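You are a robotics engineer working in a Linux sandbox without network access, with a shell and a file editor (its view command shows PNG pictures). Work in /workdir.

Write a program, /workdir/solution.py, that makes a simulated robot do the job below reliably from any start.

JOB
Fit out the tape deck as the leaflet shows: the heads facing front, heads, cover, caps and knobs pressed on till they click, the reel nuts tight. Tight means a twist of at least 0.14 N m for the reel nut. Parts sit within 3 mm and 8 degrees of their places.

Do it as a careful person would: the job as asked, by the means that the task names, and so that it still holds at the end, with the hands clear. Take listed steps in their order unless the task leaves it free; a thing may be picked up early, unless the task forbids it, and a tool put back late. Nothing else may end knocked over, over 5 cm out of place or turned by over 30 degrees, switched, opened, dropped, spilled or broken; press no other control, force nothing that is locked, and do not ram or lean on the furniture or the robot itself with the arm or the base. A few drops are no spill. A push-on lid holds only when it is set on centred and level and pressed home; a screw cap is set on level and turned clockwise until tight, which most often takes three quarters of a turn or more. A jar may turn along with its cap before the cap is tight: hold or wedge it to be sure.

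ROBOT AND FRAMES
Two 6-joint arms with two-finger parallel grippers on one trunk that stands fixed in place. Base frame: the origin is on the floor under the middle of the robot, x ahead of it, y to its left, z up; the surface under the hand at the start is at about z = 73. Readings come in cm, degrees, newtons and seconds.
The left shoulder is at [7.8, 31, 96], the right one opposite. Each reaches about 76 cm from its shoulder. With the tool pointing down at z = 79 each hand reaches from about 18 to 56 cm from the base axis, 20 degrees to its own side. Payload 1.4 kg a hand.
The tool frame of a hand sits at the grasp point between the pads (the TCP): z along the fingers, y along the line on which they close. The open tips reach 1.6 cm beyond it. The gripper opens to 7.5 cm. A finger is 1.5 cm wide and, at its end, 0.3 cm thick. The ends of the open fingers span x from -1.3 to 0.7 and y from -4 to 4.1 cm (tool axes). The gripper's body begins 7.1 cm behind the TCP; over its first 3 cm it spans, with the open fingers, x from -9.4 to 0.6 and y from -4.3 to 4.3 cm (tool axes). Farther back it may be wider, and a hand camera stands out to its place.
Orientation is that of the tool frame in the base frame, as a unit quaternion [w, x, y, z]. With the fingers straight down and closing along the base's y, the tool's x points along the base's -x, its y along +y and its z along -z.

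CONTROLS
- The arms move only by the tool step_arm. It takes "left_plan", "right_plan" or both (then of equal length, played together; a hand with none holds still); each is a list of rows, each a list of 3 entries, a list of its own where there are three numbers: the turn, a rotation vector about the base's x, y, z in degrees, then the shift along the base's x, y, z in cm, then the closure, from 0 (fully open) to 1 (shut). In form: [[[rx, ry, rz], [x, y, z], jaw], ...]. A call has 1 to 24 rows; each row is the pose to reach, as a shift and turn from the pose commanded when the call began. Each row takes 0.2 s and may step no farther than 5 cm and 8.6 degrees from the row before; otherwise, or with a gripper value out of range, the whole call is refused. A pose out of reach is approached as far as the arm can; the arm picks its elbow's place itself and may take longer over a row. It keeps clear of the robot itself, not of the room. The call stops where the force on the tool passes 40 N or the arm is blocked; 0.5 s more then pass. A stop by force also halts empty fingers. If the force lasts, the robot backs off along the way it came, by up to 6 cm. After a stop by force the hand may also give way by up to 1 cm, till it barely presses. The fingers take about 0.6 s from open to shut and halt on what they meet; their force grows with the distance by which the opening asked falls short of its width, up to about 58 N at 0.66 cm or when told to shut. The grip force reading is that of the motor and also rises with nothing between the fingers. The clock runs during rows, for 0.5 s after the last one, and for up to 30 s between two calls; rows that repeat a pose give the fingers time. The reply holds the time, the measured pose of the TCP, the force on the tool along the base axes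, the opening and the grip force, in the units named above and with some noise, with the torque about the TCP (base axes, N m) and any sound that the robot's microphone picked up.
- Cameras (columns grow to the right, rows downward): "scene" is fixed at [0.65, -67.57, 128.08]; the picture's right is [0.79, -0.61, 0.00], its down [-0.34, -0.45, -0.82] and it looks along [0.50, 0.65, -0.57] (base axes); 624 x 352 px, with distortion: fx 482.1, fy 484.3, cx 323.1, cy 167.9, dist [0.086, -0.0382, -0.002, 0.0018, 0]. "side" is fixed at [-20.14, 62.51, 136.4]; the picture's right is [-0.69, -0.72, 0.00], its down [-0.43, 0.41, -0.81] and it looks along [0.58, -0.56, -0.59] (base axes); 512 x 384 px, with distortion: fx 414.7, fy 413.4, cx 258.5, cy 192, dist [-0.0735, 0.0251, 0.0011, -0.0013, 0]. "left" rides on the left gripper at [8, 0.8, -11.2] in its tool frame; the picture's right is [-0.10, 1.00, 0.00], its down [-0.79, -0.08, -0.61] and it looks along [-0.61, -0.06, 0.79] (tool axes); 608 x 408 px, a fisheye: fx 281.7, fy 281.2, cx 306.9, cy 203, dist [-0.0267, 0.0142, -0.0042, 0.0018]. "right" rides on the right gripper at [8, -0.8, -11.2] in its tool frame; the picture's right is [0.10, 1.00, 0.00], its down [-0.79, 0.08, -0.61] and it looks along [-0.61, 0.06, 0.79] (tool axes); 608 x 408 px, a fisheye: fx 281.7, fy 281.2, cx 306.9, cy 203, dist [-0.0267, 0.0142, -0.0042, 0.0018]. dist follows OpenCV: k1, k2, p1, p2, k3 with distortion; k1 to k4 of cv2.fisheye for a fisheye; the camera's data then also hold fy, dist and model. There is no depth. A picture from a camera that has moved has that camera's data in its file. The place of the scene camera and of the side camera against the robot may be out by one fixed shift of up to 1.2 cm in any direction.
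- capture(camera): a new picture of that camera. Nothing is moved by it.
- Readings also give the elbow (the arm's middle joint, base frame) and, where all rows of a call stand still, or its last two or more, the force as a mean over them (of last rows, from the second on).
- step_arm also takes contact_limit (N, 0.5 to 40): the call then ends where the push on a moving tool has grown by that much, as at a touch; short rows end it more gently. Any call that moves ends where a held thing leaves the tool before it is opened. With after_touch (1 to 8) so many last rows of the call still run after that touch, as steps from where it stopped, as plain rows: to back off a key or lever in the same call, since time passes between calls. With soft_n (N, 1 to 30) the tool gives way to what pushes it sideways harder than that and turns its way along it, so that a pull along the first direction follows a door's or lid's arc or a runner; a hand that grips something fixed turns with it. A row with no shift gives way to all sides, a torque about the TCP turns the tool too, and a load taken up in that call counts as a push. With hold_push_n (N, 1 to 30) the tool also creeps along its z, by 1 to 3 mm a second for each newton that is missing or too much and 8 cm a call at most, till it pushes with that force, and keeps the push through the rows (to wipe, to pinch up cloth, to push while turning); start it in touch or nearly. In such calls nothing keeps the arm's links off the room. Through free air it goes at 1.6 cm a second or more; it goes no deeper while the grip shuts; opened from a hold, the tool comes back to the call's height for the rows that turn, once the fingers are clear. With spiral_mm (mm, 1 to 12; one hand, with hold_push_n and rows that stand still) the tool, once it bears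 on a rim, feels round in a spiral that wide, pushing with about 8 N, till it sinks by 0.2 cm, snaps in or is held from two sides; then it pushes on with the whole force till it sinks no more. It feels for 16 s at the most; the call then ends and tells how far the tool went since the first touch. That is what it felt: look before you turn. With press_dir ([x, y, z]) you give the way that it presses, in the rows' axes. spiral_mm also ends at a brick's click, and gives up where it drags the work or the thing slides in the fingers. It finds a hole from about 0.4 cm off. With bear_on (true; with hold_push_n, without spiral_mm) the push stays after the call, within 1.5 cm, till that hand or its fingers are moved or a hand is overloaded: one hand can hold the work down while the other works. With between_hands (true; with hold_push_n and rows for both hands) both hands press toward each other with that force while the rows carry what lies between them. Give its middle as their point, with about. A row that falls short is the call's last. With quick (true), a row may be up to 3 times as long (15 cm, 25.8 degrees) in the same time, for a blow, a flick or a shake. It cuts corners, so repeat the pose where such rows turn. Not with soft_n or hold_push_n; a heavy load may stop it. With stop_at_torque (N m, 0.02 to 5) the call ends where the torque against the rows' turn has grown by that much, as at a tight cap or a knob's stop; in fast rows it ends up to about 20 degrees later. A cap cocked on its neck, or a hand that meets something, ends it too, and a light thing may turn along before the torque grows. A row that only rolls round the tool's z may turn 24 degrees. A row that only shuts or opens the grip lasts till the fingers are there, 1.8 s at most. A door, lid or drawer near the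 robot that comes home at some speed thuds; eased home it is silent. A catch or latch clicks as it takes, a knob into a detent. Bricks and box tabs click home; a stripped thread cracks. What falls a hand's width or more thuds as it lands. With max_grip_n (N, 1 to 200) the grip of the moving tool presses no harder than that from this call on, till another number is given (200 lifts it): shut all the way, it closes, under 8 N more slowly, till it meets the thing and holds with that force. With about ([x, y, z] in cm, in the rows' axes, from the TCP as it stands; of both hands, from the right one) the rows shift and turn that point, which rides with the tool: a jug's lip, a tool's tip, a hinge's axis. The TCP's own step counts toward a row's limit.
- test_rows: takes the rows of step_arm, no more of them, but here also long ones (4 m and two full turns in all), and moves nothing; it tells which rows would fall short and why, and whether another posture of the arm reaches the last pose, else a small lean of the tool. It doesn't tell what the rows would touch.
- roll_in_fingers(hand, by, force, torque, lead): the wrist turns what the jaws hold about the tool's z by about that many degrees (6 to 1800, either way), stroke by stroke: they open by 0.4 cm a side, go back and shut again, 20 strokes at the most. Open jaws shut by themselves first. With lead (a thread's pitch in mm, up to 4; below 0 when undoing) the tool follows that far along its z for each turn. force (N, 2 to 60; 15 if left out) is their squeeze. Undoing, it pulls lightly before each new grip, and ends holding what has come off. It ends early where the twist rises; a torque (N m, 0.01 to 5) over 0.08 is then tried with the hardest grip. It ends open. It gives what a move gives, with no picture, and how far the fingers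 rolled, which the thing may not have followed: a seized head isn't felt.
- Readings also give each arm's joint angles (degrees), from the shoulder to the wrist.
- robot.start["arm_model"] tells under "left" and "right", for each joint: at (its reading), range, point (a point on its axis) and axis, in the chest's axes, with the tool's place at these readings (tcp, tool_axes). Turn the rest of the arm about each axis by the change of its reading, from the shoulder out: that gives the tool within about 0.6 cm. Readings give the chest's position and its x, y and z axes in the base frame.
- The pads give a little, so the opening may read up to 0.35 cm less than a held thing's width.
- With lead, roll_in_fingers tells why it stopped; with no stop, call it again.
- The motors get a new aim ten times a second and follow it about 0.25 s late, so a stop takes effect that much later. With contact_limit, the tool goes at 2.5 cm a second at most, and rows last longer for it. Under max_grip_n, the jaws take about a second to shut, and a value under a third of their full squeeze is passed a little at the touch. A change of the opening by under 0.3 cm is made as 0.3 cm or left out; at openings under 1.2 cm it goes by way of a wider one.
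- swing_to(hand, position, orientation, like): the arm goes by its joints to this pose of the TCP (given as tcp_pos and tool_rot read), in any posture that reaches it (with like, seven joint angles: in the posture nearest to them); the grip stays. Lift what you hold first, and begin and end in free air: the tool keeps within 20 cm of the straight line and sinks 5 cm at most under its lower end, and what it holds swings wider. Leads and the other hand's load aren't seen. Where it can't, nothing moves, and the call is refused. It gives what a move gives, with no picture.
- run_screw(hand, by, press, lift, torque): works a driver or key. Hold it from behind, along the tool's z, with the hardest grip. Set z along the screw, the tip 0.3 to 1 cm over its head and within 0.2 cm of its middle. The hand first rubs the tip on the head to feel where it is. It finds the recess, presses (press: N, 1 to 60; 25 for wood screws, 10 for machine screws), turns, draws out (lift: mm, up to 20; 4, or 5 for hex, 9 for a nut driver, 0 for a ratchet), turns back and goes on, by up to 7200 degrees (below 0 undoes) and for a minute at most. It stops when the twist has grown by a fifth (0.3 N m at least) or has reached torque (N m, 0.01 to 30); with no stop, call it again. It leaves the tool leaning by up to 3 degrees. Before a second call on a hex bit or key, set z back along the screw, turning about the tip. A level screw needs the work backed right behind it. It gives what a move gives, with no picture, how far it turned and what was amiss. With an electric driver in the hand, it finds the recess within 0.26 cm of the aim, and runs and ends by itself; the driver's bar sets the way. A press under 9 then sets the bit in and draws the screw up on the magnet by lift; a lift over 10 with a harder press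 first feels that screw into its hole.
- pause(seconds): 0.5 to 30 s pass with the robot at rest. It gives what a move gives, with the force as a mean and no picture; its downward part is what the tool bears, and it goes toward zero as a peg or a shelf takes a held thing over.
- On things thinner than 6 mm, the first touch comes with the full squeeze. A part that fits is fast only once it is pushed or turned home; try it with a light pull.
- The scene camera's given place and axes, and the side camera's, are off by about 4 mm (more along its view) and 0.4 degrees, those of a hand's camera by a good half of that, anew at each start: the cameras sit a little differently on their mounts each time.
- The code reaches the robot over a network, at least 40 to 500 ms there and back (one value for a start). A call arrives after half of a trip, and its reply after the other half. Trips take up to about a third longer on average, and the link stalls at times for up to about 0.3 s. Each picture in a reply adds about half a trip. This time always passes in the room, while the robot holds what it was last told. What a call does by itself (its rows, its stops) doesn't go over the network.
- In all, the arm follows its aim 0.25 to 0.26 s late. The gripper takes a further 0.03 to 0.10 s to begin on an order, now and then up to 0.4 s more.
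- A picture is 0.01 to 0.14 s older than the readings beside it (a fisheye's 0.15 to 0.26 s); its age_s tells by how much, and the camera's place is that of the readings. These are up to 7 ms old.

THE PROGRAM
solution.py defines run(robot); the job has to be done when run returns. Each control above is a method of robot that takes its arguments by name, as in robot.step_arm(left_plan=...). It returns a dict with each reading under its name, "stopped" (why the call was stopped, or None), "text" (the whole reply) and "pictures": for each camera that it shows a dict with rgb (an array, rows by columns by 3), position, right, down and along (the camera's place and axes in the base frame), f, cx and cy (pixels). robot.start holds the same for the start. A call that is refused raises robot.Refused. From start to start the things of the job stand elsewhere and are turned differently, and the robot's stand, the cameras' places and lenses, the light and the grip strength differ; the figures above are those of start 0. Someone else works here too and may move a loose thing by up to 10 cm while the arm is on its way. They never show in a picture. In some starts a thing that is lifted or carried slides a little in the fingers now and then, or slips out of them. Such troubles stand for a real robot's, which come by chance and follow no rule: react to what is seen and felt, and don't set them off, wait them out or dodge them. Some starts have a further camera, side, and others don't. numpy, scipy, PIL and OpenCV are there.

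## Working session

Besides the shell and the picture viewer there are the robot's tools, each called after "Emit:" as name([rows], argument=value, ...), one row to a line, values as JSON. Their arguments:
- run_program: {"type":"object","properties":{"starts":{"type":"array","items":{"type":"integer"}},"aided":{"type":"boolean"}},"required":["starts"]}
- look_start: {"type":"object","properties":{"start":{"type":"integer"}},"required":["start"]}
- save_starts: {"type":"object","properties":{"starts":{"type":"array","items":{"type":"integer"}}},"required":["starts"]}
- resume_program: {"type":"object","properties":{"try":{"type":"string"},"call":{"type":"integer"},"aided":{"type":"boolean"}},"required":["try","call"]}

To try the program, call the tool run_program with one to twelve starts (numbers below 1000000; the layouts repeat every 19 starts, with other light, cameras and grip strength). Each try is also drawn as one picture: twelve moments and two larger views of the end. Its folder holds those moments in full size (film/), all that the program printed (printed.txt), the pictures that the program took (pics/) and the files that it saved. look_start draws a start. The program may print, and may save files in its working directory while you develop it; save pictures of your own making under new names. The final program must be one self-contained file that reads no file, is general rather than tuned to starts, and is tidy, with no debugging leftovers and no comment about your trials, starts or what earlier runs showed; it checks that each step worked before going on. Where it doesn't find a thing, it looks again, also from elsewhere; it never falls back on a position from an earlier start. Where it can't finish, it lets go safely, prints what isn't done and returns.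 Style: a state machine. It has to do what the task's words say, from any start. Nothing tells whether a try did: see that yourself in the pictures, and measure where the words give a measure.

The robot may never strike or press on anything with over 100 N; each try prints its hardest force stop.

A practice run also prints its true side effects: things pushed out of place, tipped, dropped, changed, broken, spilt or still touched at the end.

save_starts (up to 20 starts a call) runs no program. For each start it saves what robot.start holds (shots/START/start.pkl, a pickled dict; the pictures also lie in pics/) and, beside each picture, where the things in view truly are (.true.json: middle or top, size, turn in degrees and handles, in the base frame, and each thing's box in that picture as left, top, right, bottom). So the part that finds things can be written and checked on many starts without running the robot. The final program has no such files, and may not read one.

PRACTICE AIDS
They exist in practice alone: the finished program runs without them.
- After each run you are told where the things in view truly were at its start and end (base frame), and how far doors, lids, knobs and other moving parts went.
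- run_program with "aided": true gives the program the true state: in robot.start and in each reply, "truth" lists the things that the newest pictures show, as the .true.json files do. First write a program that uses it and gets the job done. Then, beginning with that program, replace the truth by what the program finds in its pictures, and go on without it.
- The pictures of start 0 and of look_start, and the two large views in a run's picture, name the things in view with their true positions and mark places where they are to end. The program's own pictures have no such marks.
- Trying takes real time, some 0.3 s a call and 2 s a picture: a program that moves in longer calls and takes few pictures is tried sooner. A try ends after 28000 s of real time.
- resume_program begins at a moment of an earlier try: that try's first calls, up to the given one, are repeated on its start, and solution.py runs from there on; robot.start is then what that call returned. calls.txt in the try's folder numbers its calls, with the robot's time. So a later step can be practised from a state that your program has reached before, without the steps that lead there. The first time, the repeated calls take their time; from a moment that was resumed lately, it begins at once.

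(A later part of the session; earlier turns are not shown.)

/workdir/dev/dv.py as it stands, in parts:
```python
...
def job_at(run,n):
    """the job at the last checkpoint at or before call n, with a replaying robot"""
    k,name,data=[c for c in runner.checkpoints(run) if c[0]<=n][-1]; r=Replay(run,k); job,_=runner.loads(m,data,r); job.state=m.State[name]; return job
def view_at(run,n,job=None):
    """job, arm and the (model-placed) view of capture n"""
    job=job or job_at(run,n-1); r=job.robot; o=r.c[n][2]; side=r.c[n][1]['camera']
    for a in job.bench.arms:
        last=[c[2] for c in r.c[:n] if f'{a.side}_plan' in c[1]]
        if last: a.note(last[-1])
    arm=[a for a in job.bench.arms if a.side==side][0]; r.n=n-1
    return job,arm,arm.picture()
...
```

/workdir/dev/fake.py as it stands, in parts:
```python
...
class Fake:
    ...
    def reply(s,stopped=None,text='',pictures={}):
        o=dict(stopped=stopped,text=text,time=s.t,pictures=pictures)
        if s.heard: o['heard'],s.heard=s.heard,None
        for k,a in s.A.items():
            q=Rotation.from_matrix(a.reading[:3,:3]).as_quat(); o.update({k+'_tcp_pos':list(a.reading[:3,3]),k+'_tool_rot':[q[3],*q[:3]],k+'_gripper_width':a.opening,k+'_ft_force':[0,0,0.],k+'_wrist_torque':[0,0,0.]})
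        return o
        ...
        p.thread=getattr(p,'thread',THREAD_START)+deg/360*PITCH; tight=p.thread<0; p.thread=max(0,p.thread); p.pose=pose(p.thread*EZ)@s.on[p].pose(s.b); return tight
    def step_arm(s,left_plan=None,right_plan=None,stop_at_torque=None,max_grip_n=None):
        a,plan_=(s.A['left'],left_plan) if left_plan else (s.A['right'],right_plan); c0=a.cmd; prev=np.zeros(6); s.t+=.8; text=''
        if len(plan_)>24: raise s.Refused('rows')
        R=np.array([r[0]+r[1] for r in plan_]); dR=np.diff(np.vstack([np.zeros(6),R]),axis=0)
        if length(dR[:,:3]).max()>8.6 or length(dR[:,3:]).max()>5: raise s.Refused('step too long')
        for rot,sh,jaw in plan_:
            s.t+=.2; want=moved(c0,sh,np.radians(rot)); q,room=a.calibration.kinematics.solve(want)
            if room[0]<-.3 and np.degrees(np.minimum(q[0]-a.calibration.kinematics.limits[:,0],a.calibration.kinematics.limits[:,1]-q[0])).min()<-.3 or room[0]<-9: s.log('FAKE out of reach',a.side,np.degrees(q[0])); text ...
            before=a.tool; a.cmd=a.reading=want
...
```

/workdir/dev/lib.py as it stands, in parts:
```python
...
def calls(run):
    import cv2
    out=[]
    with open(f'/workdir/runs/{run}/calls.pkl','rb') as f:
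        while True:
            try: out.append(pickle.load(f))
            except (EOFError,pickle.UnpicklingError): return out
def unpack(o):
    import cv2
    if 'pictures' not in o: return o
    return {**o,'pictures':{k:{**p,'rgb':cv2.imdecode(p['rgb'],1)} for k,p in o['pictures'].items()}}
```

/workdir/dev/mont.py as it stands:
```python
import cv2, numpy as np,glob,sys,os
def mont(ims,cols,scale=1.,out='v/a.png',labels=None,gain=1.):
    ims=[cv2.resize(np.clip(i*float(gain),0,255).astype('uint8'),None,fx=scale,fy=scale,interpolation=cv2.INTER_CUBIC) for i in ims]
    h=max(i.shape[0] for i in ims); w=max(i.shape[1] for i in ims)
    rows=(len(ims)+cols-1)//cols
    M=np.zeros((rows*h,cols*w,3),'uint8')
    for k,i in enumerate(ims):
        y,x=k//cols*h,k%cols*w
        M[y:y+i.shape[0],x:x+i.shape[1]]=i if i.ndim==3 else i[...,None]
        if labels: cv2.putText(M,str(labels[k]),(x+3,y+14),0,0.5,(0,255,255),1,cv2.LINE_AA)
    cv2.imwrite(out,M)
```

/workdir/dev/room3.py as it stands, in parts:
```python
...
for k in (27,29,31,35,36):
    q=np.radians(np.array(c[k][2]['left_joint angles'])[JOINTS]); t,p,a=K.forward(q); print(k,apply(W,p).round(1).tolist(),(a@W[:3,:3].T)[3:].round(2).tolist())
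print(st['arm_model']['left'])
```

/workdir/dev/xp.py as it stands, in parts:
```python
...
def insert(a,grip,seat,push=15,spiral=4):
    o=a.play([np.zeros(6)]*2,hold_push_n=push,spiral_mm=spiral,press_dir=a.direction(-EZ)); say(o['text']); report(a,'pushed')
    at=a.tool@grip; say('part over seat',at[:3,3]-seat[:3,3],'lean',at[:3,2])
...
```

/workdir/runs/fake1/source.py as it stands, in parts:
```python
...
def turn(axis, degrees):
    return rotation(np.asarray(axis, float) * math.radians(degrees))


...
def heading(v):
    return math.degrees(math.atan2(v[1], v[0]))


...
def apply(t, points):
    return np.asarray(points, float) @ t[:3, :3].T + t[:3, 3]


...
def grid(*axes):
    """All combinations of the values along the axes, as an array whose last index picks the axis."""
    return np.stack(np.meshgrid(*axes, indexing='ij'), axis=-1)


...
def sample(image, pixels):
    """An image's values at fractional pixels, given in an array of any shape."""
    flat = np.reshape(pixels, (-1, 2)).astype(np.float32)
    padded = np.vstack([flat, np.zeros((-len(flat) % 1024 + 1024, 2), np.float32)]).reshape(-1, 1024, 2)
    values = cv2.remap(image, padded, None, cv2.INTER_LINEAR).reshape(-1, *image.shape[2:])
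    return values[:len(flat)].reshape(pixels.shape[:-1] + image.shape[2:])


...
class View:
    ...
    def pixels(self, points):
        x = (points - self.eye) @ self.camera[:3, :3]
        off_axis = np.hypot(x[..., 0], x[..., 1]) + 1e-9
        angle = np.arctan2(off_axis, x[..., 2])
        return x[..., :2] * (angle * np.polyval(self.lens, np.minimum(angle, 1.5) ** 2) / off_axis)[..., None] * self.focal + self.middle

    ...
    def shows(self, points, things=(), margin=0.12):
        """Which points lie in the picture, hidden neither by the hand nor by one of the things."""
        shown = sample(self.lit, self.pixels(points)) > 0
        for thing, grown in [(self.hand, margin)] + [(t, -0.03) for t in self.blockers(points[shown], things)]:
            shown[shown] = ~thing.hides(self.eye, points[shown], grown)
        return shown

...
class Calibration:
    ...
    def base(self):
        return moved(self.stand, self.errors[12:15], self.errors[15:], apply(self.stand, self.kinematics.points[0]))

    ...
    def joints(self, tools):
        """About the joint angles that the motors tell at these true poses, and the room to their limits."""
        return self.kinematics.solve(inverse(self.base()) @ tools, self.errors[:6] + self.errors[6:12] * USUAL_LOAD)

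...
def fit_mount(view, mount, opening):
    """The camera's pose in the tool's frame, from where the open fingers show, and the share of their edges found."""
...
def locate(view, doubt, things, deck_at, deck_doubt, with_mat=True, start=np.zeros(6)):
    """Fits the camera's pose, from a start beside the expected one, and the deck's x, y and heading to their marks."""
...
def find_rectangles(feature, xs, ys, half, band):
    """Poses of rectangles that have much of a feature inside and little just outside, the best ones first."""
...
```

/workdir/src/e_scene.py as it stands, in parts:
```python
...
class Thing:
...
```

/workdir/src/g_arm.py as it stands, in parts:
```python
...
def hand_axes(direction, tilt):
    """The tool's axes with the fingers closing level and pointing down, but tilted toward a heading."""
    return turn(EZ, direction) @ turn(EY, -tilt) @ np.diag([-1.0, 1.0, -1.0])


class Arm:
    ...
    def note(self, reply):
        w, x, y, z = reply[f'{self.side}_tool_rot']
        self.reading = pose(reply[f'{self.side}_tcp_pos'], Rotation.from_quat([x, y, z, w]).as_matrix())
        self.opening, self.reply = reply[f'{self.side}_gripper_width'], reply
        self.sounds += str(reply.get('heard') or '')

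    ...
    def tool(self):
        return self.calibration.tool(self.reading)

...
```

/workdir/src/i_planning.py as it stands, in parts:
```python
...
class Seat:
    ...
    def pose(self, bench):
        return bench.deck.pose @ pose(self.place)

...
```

View /workdir/v/a.png

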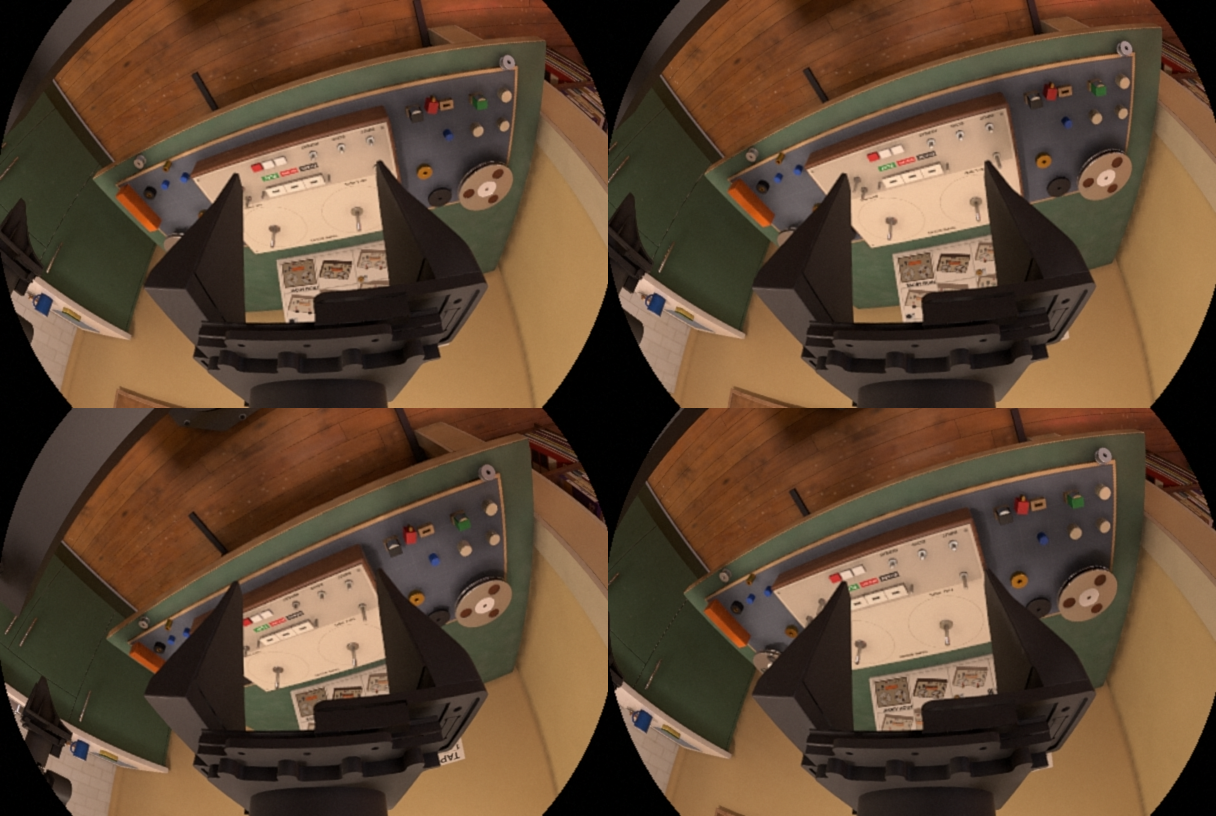

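```bash
cd /workdir/dev && cat > g4.py <<'E'
from dv import *
import time; time.sleep=lambda t:0
run='015_start131'
for n in (4,6,8,10):
    job=job_at(run,0); job,arm,v=view_at(run,n,job); c=arm.calibration
    mount,share=fit_mount(v,c.mount,arm.opening); print('share',share)
    if share>.7: c.mount,v.camera=mount,v.tool@mount
    view,doubt=v,c.doubt(arm.reading)
    xs, ys = np.arange(20, 76, 0.7), np.arange(-45, 45, 0.7)
    points = grid(xs, ys, (MAT_HEIGHT + PLATE_Z,)).reshape(-1, 3)
    brightness = np.where(view.shows(points, margin=0.5), np.log(sample(view.colour, view.pixels(points)).mean(1) + 8), np.nan)
    bright = np.clip((brightness - np.nanpercentile(brightness, 95) + 0.75) / 0.3, 0, 1).reshape(len(xs), len(ys))
    rectangles = find_rectangles(bright, xs, ys, PLATE, 1.2)[:4]
    print([(r[:2,3].round(1),round(heading(r[:3,0]))) for r in rectangles])
    res=[]
    for shift, rough, flip in itertools.product([0 * EX, EX, -EX, EY, -EY], rectangles, (0, 180)):
        at = pose((0, 0, MAT_HEIGHT + PLATE_Z)) @ rough @ pose(1.5 * shift, turn(EZ, flip))
        fix = locate(view, doubt, [Thing('deck', DECK, at)], at, 1e-8 * np.eye(3), with_mat=False); res.append(tuple(fix.on_deck))
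    print(sorted(res)[::-1][:6])
    if n==4: cv2.imwrite('/workdir/v/a.png',cv2.resize((np.nan_to_num(bright,nan=.4)*255).astype('u1'),None,fx=5,fy=5))
E
timeout 300 python g4.py
```

```text
share 0.9626865671641791
[(array([61.3,  6.8]), 174), (array([61.3,  6.8]), 177), (array([54.3,  4. ]), 81), (array([61.3,  6.8]), 171)]
[(190, 228), (90, 235), (84, 223), (79, 236), (73, 203), (73, 202)]
share 0.9328358208955224
[(array([61.3,  8.2]), 177), (array([55.,  4.]), 81), (array([62. ,  8.9]), 0), (array([61.3,  6.8]), 174)]
[(216, 260), (216, 256), (204, 260), (198, 238), (93, 259), (93, 238)]
share 0.9552238805970149
[(array([56.4,  7.5]), 90), (array([55.7,  4. ]), 84), (array([55.7,  3.3]), 87), (array([55. ,  4.7]), 81)]
[(147, 173), (147, 168), (143, 171), (130, 175), (130, 172), (130, 168)]
share 0.9626865671641791
[(array([61.3,  7.5]), 177), (array([61.3,  6.8]), 174), (array([61.3,  8.2]), 0), (array([61.3,  9.6]), 3)]
[(72, 216), (71, 217), (70, 246), (68, 226), (68, 207), (67, 228)]
```

```bash
cd /workdir/dev && cat > show.py <<'E'
"""show.py run from to : the raw replies"""
import sys; sys.path.insert(0,'/workdir/dev')
import lib,numpy as np,re
c=lib.calls(sys.argv[1]); np.set_printoptions(suppress=True,precision=2,linewidth=200)
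for n in range(int(sys.argv[2]),min(len(c),int(sys.argv[3])+1)):
    name,kw,o=c[n]
    if name=='capture': print(n,'capture',kw['camera']); continue
    side='left' if 'left_plan' in kw else 'right'; p=kw[side+'_plan']
    print(n,side,len(p),'rows, last',np.round(p[-1][0],1),np.round(p[-1][1],2),round(p[-1][2],2),{k:v for k,v in kw.items() if 'plan' not in k},'-> t',o['time'],o[side+'_tcp_pos'],'F',o[side+'_ft_force'],'T',o[side+'_wrist_torque'],'w',o[side+'_gripper_width'],'q',[round(x) for x in o[side+'_joint angles']],o['stopped'] or '',o.get('heard') or '')
    if len(sys.argv)>4: print('     ',o['text'][:400].replace('\n',' | '))
E
python show.py 015_start136 44 63
```

```text
44 left 8 rows, last [  0.5  -0.4 -33.3] [ -5.05 -15.37   8.21] 1.0 {} -> t 94.9 [58.78, 0.97, 88.29] F [-9.7, 4.7, -0.6] T [0.01, -0.03, 0.02] w 5.3 q [29, 65, 0, 31, 51, 88, -4]  
45 capture left
46 left 1 rows, last [ 0.1  0.1 -0.5] [ 0.34 -0.1  -0.85] 1.0 {} -> t 96.2 [59.37, 0.69, 87.74] F [-9.1, 4.4, -0.8] T [-0.09, -0.14, 0.06] w 5.3 q [29, 67, 0, 27, 52, 88, -4]  
47 left 1 rows, last [0.2 0.7 0.2] [-0.25  0.18 -0.6 ] 1.0 {} -> t 97.2 [59.01, 0.81, 86.91] F [-7.8, 4.3, -0.3] T [-0.01, -0.07, 0.0] w 5.3 q [29, 68, 0, 28, 52, 88, -4]  
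48 left 1 rows, last [-0.5 -0.3  0.2] [0.11 0.06 0.13] 1.0 {} -> t 98.0 [58.97, 0.98, 86.67] F [7.7, -3.7, -1.3] T [-0.01, 0.09, -0.01] w 5.3 q [28, 67, 0, 29, 52, 88, -4]  
49 left 1 rows, last [-0.3 -0.6  0.2] [ 0.15 -0.11  0.32] 1.0 {} -> t 98.7 [59.14, 0.84, 86.91] F [8.6, -6.1, -1.4] T [0.03, 0.04, -0.02] w 5.3 q [28, 68, 0, 28, 51, 88, -4]  
50 left 2 rows, last [-0.1 -0.1 -0.1] [-0.04  0.03 -0.98] 1.0 {} -> t 99.7 [59.27, 0.93, 86.36] F [8.3, -5.0, 3.7] T [0.06, 0.07, -0.01] w 5.3 q [28, 65, 0, 35, 46, 88, -4]  
51 capture left
52 left 1 rows, last [-0.7  0.1 -0. ] [ 0.15 -0.11  1.68] 1.0 {} -> t 101.0 [59.71, 0.77, 88.49] F [-7.4, 3.4, 0.0] T [0.01, -0.08, 0.03] w 5.3 q [28, 67, 0, 26, 52, 88, -4]  
53 capture left
54 capture left
55 left 1 rows, last [-0.   0.8 -0.2] [ 0.26 -0.36 -0.57] 1.0 {} -> t 103.6 [59.85, 0.57, 88.12] F [5.5, -2.7, 0.7] T [0.02, 0.07, -0.04] w 5.3 q [28, 69, 0, 23, 53, 87, -4] stopped in row 1 (left hand): the force on the tool passed its limit at 40 N (the readings are from after the stop); the commanded pose is now the measured one 
56 left 1 rows, last [0.5 0.5 0.2] [ 0.12 -0.16 -0.5 ] 1.0 {} -> t 104.8 [59.25, 0.75, 85.58] F [-6.7, 3.7, -3.4] T [0.08, 0.09, 0.02] w 5.26 q [28, 72, 0, 23, 54, 87, -4] stopped in row 1 (left hand): the force on the tool passed its limit at 40 N (the readings are from after the stop); the commanded pose is now the measured one 
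57 left 1 rows, last [-0.8 -2.2  0.2] [ 0.72 -0.34  1.93] 1.0 {} -> t 105.9 [58.69, 1.08, 85.49] F [6.5, -2.3, 0.2] T [0.02, 0.03, 0.02] w 5.26 q [28, 71, 0, 23, 55, 87, -4] stopped in row 1 (left hand): the force on the tool passed its limit at 40 N (the readings are from after the stop); the commanded pose is now the measured one 
58 left 1 rows, last [-1.8 -3.4  0. ] [ 1.28 -0.66  1.97] 1.0 {} -> t 107.3 [57.99, 1.57, 83.56] F [-3.6, 1.5, -3.2] T [0.0, -0.01, -0.01] w 5.23 q [28, 73, 0, 24, 56, 87, -4] stopped in row 1 (left hand): the force on the tool passed its limit at 40 N (the readings are from after the stop); the commanded pose is now the measured one 
59 left 1 rows, last [-3.3 -5.9 -0. ] [ 1.98 -1.16  3.9 ] 1.0 {} -> t 108.4 [58.69, 1.22, 84.86] F [-5.8, 3.7, -4.7] T [0.04, 0.04, -0.03] w 5.23 q [28, 72, 0, 23, 55, 88, -4] stopped in row 1 (left hand): the force on the tool passed its limit at 40 N (the readings are from after the stop); the commanded pose is now the measured one 
60 left 4 rows, last [-2.1 -3.8 -0.2] [ 1.24 -0.78  1.52] 1.0 {} -> t 109.9 [58.72, 1.26, 86.22] F [5.8, -2.7, 1.3] T [0.11, 0.13, -0.05] w 5.23 q [28, 69, 0, 26, 55, 88, -4]  
61 left 4 rows, last [ 0.1  0.1 -0. ] [-0.14  0.04 -3.73] 1.0 {} -> t 111.4 [57.79, 1.68, 82.48] F [1.0, 0.9, 3.3] T [0.0, 0.08, -0.06] w 5.23 q [28, 68, 0, 37, 48, 88, -4]  
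62 left 1 rows, last [0. 0. 0.] [0. 0. 0.] 0.07 {} -> t 112.4 [60.07, 0.49, 83.37] F [-8.3, 3.2, 0.5] T [0.08, 0.03, 0.02] w 7.03 q [28, 68, 0, 36, 41, 88, -4]  
63 left 2 rows, last [-0.  -0.1  0. ] [ 0.12 -0.04  3.56] 0.07 {} -> t 113.3 [60.77, 0.17, 87.26] F [-6.1, 3.0, 0.9] T [0.03, -0.09, 0.03] w 7.03 q [28, 71, 0, 22, 50, 88, -4]  
```

```bash
cd /workdir/dev && cat > j3.py <<'E'
import sys,glob; sys.path.insert(0,'/workdir/dev')
import lib,numpy as np
for r in sorted(glob.glob('/workdir/runs/01[3-9]_*')+glob.glob('/workdir/runs/02*')):
    try: c=lib.calls(r.split('/')[-1])
    except Exception as e: continue
    rows=[]; last={}
    for n,(name,kw,o) in enumerate(c):
        if name!='step_arm': continue
        side='left' if 'left_plan' in kw else 'right'; j=o[side+'_joint angles'][3]; F=np.linalg.norm(o[side+'_ft_force'])
        rows.append((n,side,j,min(j,last.get(side,90)),F,'force' in (o['stopped'] or ''))); last[side]=j
    print(r.split('/')[-1],'medianF(j3>50) %.1f'%np.median([x[4] for x in rows if x[2]>50]),'| ok:',' '.join('%s%.0f:%.0f'%(x[1][0],x[2],x[4]) for x in sorted(rows,key=lambda x:x[2])[:14] if not x[5] and x[2]<40),'| STOP:',' '.join('%s%.0f:%.0f'%(x[1][0],x[2],x[4]) for x in rows if x[5]))
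E
python j3.py; cat > g5.py <<'E'
from dv import *
job=job_at('015_start136',36); b=job.bench
for side,P in ((0,(59.4,1.2,87)),(0,(64.4,11.2,87)),(1,(64.4,-5.8,87)),(0,(70.2,28.6,75.2)),(0,(70.2,28.6,78.7)),(1,(69.4,-20.8,75.2))):
    arm=b.arms[side]; p=apply(arm.calibration.base(),P); out=[]
    for tilt in range(20,71,10):
        t=pose(p,hand_axes(heading(p-arm.foot),tilt))@pose((-.1,0,-1.05)); out.append(np.degrees(arm.calibration.joints(t)[0][0])[[2,3]].round())
    print(P,*out)
E
python g5.py
```

```text
013_start101 medianF(j3>50) 3.8 | ok: l34:8 l35:7 l36:9 l39:8 | STOP: 
013_start105 medianF(j3>50) 3.2 | ok:  | STOP: 
013_start95 medianF(j3>50) 3.5 | ok: l38:9 l40:10 | STOP: 
013_start96 medianF(j3>50) 4.6 | ok: l33:8 l35:11 l35:3 l39:12 l39:7 l40:8 | STOP: 
014_start113 medianF(j3>50) 4.3 | ok: r15:4 r16:2 l17:19 l18:4 l19:5 r19:4 l21:9 r24:7 r27:9 r34:9 | STOP: l20:33 l21:20 l22:2 l22:4
014_start115 medianF(j3>50) 2.8 | ok: r28:9 r30:5 r35:10 l35:9 l37:8 r37:11 r38:7 l39:11 l40:10 | STOP: 
014_start116 medianF(j3>50) 3.0 | ok:  | STOP: 
014_start117 medianF(j3>50) 4.7 | ok: l28:4 l29:3 l31:8 l31:3 l32:8 l32:10 l33:9 l33:9 l34:5 r36:8 l36:11 l37:9 l38:10 l38:9 | STOP: 
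015_start114 medianF(j3>50) 3.2 | ok: r38:8 l38:11 l38:3 l39:7 | STOP: 
015_start122 medianF(j3>50) 3.7 | ok:  | STOP: 
015_start131 medianF(j3>50) 5.0 | ok:  | STOP: 
015_start136 medianF(j3>50) 4.6 | ok: l22:7 l26:7 l26:8 l27:10 l28:9 l28:11 l29:9 l31:11 | STOP: l23:6 l23:8 l23:7 l24:5 l23:8 l24:10
(59.4, 1.2, 87) [14. 70.] [14. 60.] [55. 28.] [77.  5.] [ 91. -15.] [102. -35.]
(64.4, 11.2, 87) [14. 70.] [14. 60.] [51. 30.] [74.  7.] [ 89. -14.] [100. -34.]
(64.4, -5.8, 87) [13. 74.] [13. 64.] [37. 41.] [66. 15.] [82. -7.] [ 93. -27.]
(70.2, 28.6, 75.2) [14. 58.] [14. 47.] [43. 20.] [67. -5.] [ 80. -26.] [ 88. -45.]
(70.2, 28.6, 78.7) [14. 61.] [14. 51.] [41. 25.] [66. -0.] [ 81. -22.] [ 90. -42.]
(69.4, -20.8, 75.2) [13. 62.] [13. 52.] [45. 24.] [67. -1.] [ 81. -22.] [ 88. -41.]
```

```bash
cd /workdir/dev && python show.py 015_start114 84 123; ls ../runs/015_start114/film ../runs/015_start114/pics | tr '\n' ' ' | cut -c1-600
```

```text
84 right 15 rows, last [ -5.8  19.1 -29.2] [-22.5  -36.64  12.97] 0.07 {} -> t 149.9 [26.48, -37.6, 97.34] F [-0.7, 0.0, 1.5] T [-0.03, 0.03, -0.03] w 6.99 q [-17, -2, 0, 108, 74, 91, -15]  
85 left 7 rows, last [ 1.9 -9.2 16.1] [23.78  4.07 -6.46] 0.0 {} -> t 152.2 [49.93, 41.71, 91.39] F [-6.2, -1.8, -0.5] T [-0.06, 0.03, -0.03] w 7.5 q [-15, 47, 0, 52, 73, 91, 4]  
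86 capture left
87 left 1 rows, last [0. 0. 0.] [0. 0. 0.] 0.47 {} -> t 155.5 [50.14, 41.77, 91.28] F [1.0, -0.1, 0.9] T [0.02, 0.02, 0.01] w 4.0 q [-15, 48, 0, 52, 73, 91, 4]  
88 left 24 rows, last [-58.3 -52.6  50.8] [ -5.53   2.9  -12.43] 0.47 {} -> t 162.3 [44.53, 44.36, 78.82] F [-0.5, 0.9, 3.5] T [-0.01, 0.07, -0.01] w 4.0 q [-42, 54, 0, 136, -76, 41, 76]  
89 left 1 rows, last [0. 0. 0.] [0. 0. 0.] 0.47 {} -> t 163.2 [44.53, 44.34, 78.8] F [-0.6, 0.8, 2.5] T [-0.05, 0.0, 0.0] w 4.0 q [-42, 54, 0, 136, -76, 41, 76]  
90 capture left
91 left 1 rows, last [-0.2 -0.1 -0.3] [ 1.71  0.07 -0.51] 0.47 {} -> t 164.8 [46.27, 44.39, 78.38] F [-1.9, -0.3, 3.0] T [0.07, -0.06, -0.08] w 4.0 q [-40, 57, 0, 132, -75, 42, 77]  
92 left 2 rows, last [0.  0.4 0.4] [ 1.31 -0.19 -0.56] 0.47 {} -> t 165.9 [47.42, 44.32, 78.16] F [-1.8, 0.0, 5.1] T [0.01, 0.11, -0.08] w 3.98 q [-39, 58, 0, 130, -74, 43, 78]  
93 left 1 rows, last [-0.1  0.4  0.3] [ 0.16 -0.12 -0.34] 0.47 {} -> t 166.9 [47.75, 44.28, 78.16] F [-1.8, 1.5, 3.0] T [0.17, 0.43, -0.03] w 3.97 q [-39, 58, 0, 130, -76, 44, 78]  
94 left 1 rows, last [-0.4  0.8 -0.3] [-0.17 -0.08 -0.34] 0.47 {} -> t 167.8 [47.71, 44.26, 78.09] F [-1.5, -0.3, 9.9] T [0.15, 0.5, 0.1] w 3.95 q [-39, 58, 0, 129, -75, 44, 78]  
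95 left 1 rows, last [0. 0. 0.] [0. 0. 0.] 1.0 {'max_grip_n': 10} -> t 170.6 [47.48, 44.07, 77.46] F [-0.2, -0.4, 2.4] T [-0.07, -0.1, 0.0] w 1.65 q [-39, 58, 0, 129, -74, 44, 78]  
96 left 1 rows, last [0. 0. 0.] [0. 0. 0.] 0.47 {} -> t 171.7 [47.65, 44.12, 78.11] F [-0.4, 1.0, 5.2] T [0.1, 0.38, 0.01] w 4.0 q [-39, 58, 0, 130, -75, 43, 79]  
97 left 2 rows, last [-0.1 -0.  -0. ] [-2.97  0.47  1.03] 0.47 {} -> t 172.9 [44.48, 44.68, 78.19] F [0.9, -0.2, -3.4] T [0.03, -0.07, 0.05] w 4.05 q [-43, 55, 0, 135, -74, 41, 75]  
98 left 1 rows, last [ 0. -0.  0.] [0.03 0.   2.  ] 0.47 {} -> t 173.8 [44.45, 44.61, 80.09] F [0.8, -0.1, -5.3] T [0.06, -0.06, 0.0] w 4.05 q [-43, 50, 0, 137, -70, 41, 75]  
99 left 20 rows, last [ 57.8  51.3 -52.1] [ 6.03 -3.08  7.2 ] 0.0 {} -> t 179.3 [50.5, 41.79, 87.44] F [1.3, 0.9, 0.9] T [-0.03, -0.04, 0.01] w 7.5 q [-15, 49, 0, 58, 65, 91, 5]  
100 capture left
101 left 12 rows, last [  1.7  10.4 -79.9] [0.72 1.09 0.15] 0.0 {} -> t 183.6 [51.1, 42.58, 87.45] F [-6.6, -0.6, -0.9] T [0.02, -0.04, 0.03] w 7.5 q [-10, 55, 0, 48, 79, 91, -70]  
102 capture left
103 left 12 rows, last [ -1.7 -10.5  79.5] [-1.21 -1.17  3.8 ] 0.0 {} -> t 190.1 [49.89, 41.3, 91.0] F [6.8, 1.9, 2.1] T [0.0, 0.02, -0.03] w 7.5 q [-14, 47, 0, 54, 72, 91, 4]  
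104 capture left
105 left 1 rows, last [0. 0. 0.] [0. 0. 0.] 0.47 {} -> t 193.8 [49.99, 41.41, 91.23] F [1.6, 0.3, 0.5] T [-0.02, 0.01, 0.02] w 4.21 q [-15, 47, 0, 53, 72, 91, 4]  
106 left 24 rows, last [-24.  -85.2  97.8] [ -2.93  -4.21 -12.52] 0.47 {} -> t 200.3 [46.88, 37.13, 78.82] F [0.5, 0.2, 0.5] T [0.0, 0.01, 0.0] w 3.9 q [6, 54, 0, 145, -82, 144, 114]  
107 left 1 rows, last [0. 0. 0.] [0. 0. 0.] 0.47 {} -> t 201.2 [46.86, 37.14, 78.8] F [0.0, -0.3, 1.5] T [0.0, 0.07, 0.03] w 3.9 q [6, 54, 0, 145, -82, 144, 114]  
108 capture left
109 left 1 rows, last [ 0.2 -1.  -0.2] [ 1.81  1.15 -0.44] 0.47 {} -> t 202.9 [48.67, 38.35, 78.31] F [-0.9, -0.3, 2.0] T [-0.01, 0.01, 0.05] w 3.9 q [3, 56, 0, 141, -83, 142, 112]  
110 left 2 rows, last [ 0.1 -0.1 -0.6] [ 0.87  0.98 -0.4 ] 0.47 {} -> t 204.0 [49.51, 39.37, 77.81] F [0.5, -1.0, 2.2] T [-0.04, 0.08, 0.03] w 3.9 q [1, 59, 0, 138, -85, 139, 110]  
111 left 1 rows, last [0. 0. 0.] [0. 0. 0.] 1.0 {'max_grip_n': 10} -> t 206.6 [49.64, 39.39, 78.16] F [-1.1, 0.3, -1.3] T [0.1, 0.02, -0.01] w 1.34 q [1, 59, 0, 139, -86, 139, 110]  
112 left 2 rows, last [-0.  0.  0.] [0.01 0.01 3.5 ] 1.0 {'max_grip_n': 200} -> t 207.7 [49.42, 39.34, 80.5] F [1.4, 1.1, -5.5] T [-0.04, -0.08, 0.04] w 1.17 q [0, 50, 0, 142, -78, 138, 109]  
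113 left 2 rows, last [-0.  0.  0.] [-0.    0.01  2.  ] 1.0 {} -> t 212.6 [49.48, 39.45, 82.55] F [1.1, 0.2, -6.7] T [-0.08, -0.1, 0.05] w 1.17 q [0, 44, 0, 144, -74, 138, 109]  
114 left 2 rows, last [-0.1 -1.4  0.7] [ 0.11 -0.09 -1.16] 1.0 {} -> t 213.9 [49.59, 39.21, 81.24] F [-0.3, 0.3, 0.8] T [-0.08, 0.13, 0.0] w 1.17 q [1, 48, 0, 142, -77, 139, 110]  
115 capture left
116 left 1 rows, last [-0.2 -1.1  0.4] [ 0.07  0.12 -2.24] 1.0 {} -> t 215.8 [49.73, 39.41, 79.04] F [-1.1, -0.2, -0.1] T [-0.09, 0.13, -0.06] w 1.17 q [1, 55, 0, 139, -82, 140, 110]  
117 left 2 rows, last [-0.4 -0.3 -0.2] [-0.08 -0.08 -1.22] 1.0 {} -> t 216.9 [49.7, 39.43, 78.67] F [-2.3, -0.5, 2.9] T [-0.04, 0.03, -0.02] w 1.17 q [1, 58, 0, 139, -85, 140, 111]  
118 left 1 rows, last [0. 0. 0.] [0. 0. 0.] 0.47 {} -> t 218.0 [49.8, 39.36, 78.67] F [1.0, -0.7, -0.6] T [0.03, 0.06, 0.01] w 3.97 q [1, 58, 0, 138, -85, 140, 111]  
119 left 2 rows, last [0.1 0.  0. ] [-1.94 -2.31  1.01] 0.47 {} -> t 219.2 [47.93, 36.94, 79.66] F [0.1, 1.3, -5.6] T [0.0, -0.01, -0.07] w 3.97 q [6, 55, 0, 144, -85, 144, 114]  
120 left 24 rows, last [ 21.7  86.2 -82.3] [ 2.77 11.09  8.74] 0.0 {} -> t 226.2 [50.64, 48.17, 88.48] F [-1.3, 0.0, -0.7] T [0.05, -0.04, 0.03] w 7.47 q [-22, 47, 0, 60, 59, 94, 12]  
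121 left 4 rows, last [ -3.6   5.2 -13.5] [ 0.13 -6.31  0.51] 0.0 {} -> t 227.7 [50.59, 41.79, 89.13] F [-0.7, 1.0, 1.5] T [-0.01, 0.03, 0.02] w 7.47 q [-15, 48, 0, 55, 68, 91, 5]  
122 capture left
123 left 2 rows, last [ 0.2  0.3 -0.5] [-0.05 -0.12 -1.84] 0.0 {} -> t 229.8 [50.52, 41.61, 87.38] F [-0.1, 0.1, 2.4] T [-0.07, 0.0, 0.01] w 7.47 q [-15, 49, 0, 59, 64, 91, 5]  
../runs/015_start114/film: 00_0s.png 01_25s.png 02_79s.png 03_104s.png 04_133s.png 05_172s.png 06_228s.png 07_288s.png 08_373s.png 09_468s.png 10_615s.png 11_730s.png  ../runs/015_start114/pics: 000_left.json 000_left.png 000_right.json 000_right.png 000_scene.json 000_scene.png 000_side.json 000_side.png 005_left.json 005_left.png 006_left.json 006_left.png 010_right.json 010_right.png 011_right.json 011_right.png 013_right.json 013_right.png 016_right.json 016_right.png 018_right.json 018_right.png 021_right.json 021_right.png 023_right.json 023_right.png 027_left.json 027_left.png 030_left.
```

```bash
cd /workdir/dev && cat > pics.py <<'E'
"""pics.py run calls... : montage of captures into v/a.png"""
import sys; sys.path.insert(0,'/workdir/dev')
import lib,numpy as np,cv2
c=lib.calls(sys.argv[1]); I=[]
for n in sys.argv[2:]:
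    n=int(n); im=np.asarray(lib.unpack(c[n][2])['pictures'][c[n][1]['camera']]['rgb'])[...,::-1].copy(); cv2.putText(im,str(n),(5,25),0,.8,(255,255,255),2); I.append(im)
w=2 if len(I)<=4 else 3
while len(I)%w: I.append(0*I[0])
cv2.imwrite('/workdir/v/a.png',np.vstack([np.hstack(I[k:k+w]) for k in range(0,len(I),w)]))
E
python pics.py 015_start114 86 90 108 115 122 125
```

```text
Traceback (most recent call last):
  File "/workdir/dev/pics.py", line 6, in <module>
    n=int(n); im=np.asarray(lib.unpack(c[n][2])['pictures'][c[n][1]['camera']]['rgb'])[...,::-1].copy(); cv2.putText(im,str(n),(5,25),0,.8,(255,255,255),2); I.append(im)
                                                            ~~~~~~~^^^^^^^^^^
KeyError: 'camera'
```

View /workdir/v/a.png

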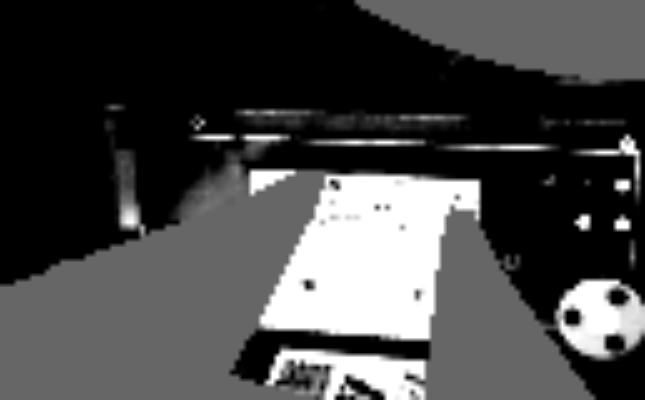

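View /workdir/runs/015_start114/film/05_172s.png

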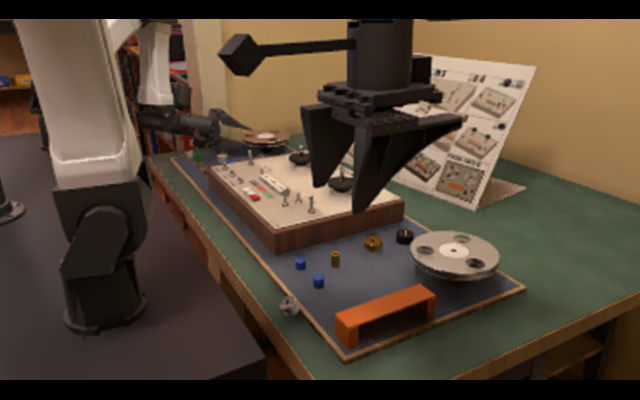

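```bash
cd /workdir/dev && python pics.py 015_start114 86 90 108 115 122 124
```

```text
(no output)
```

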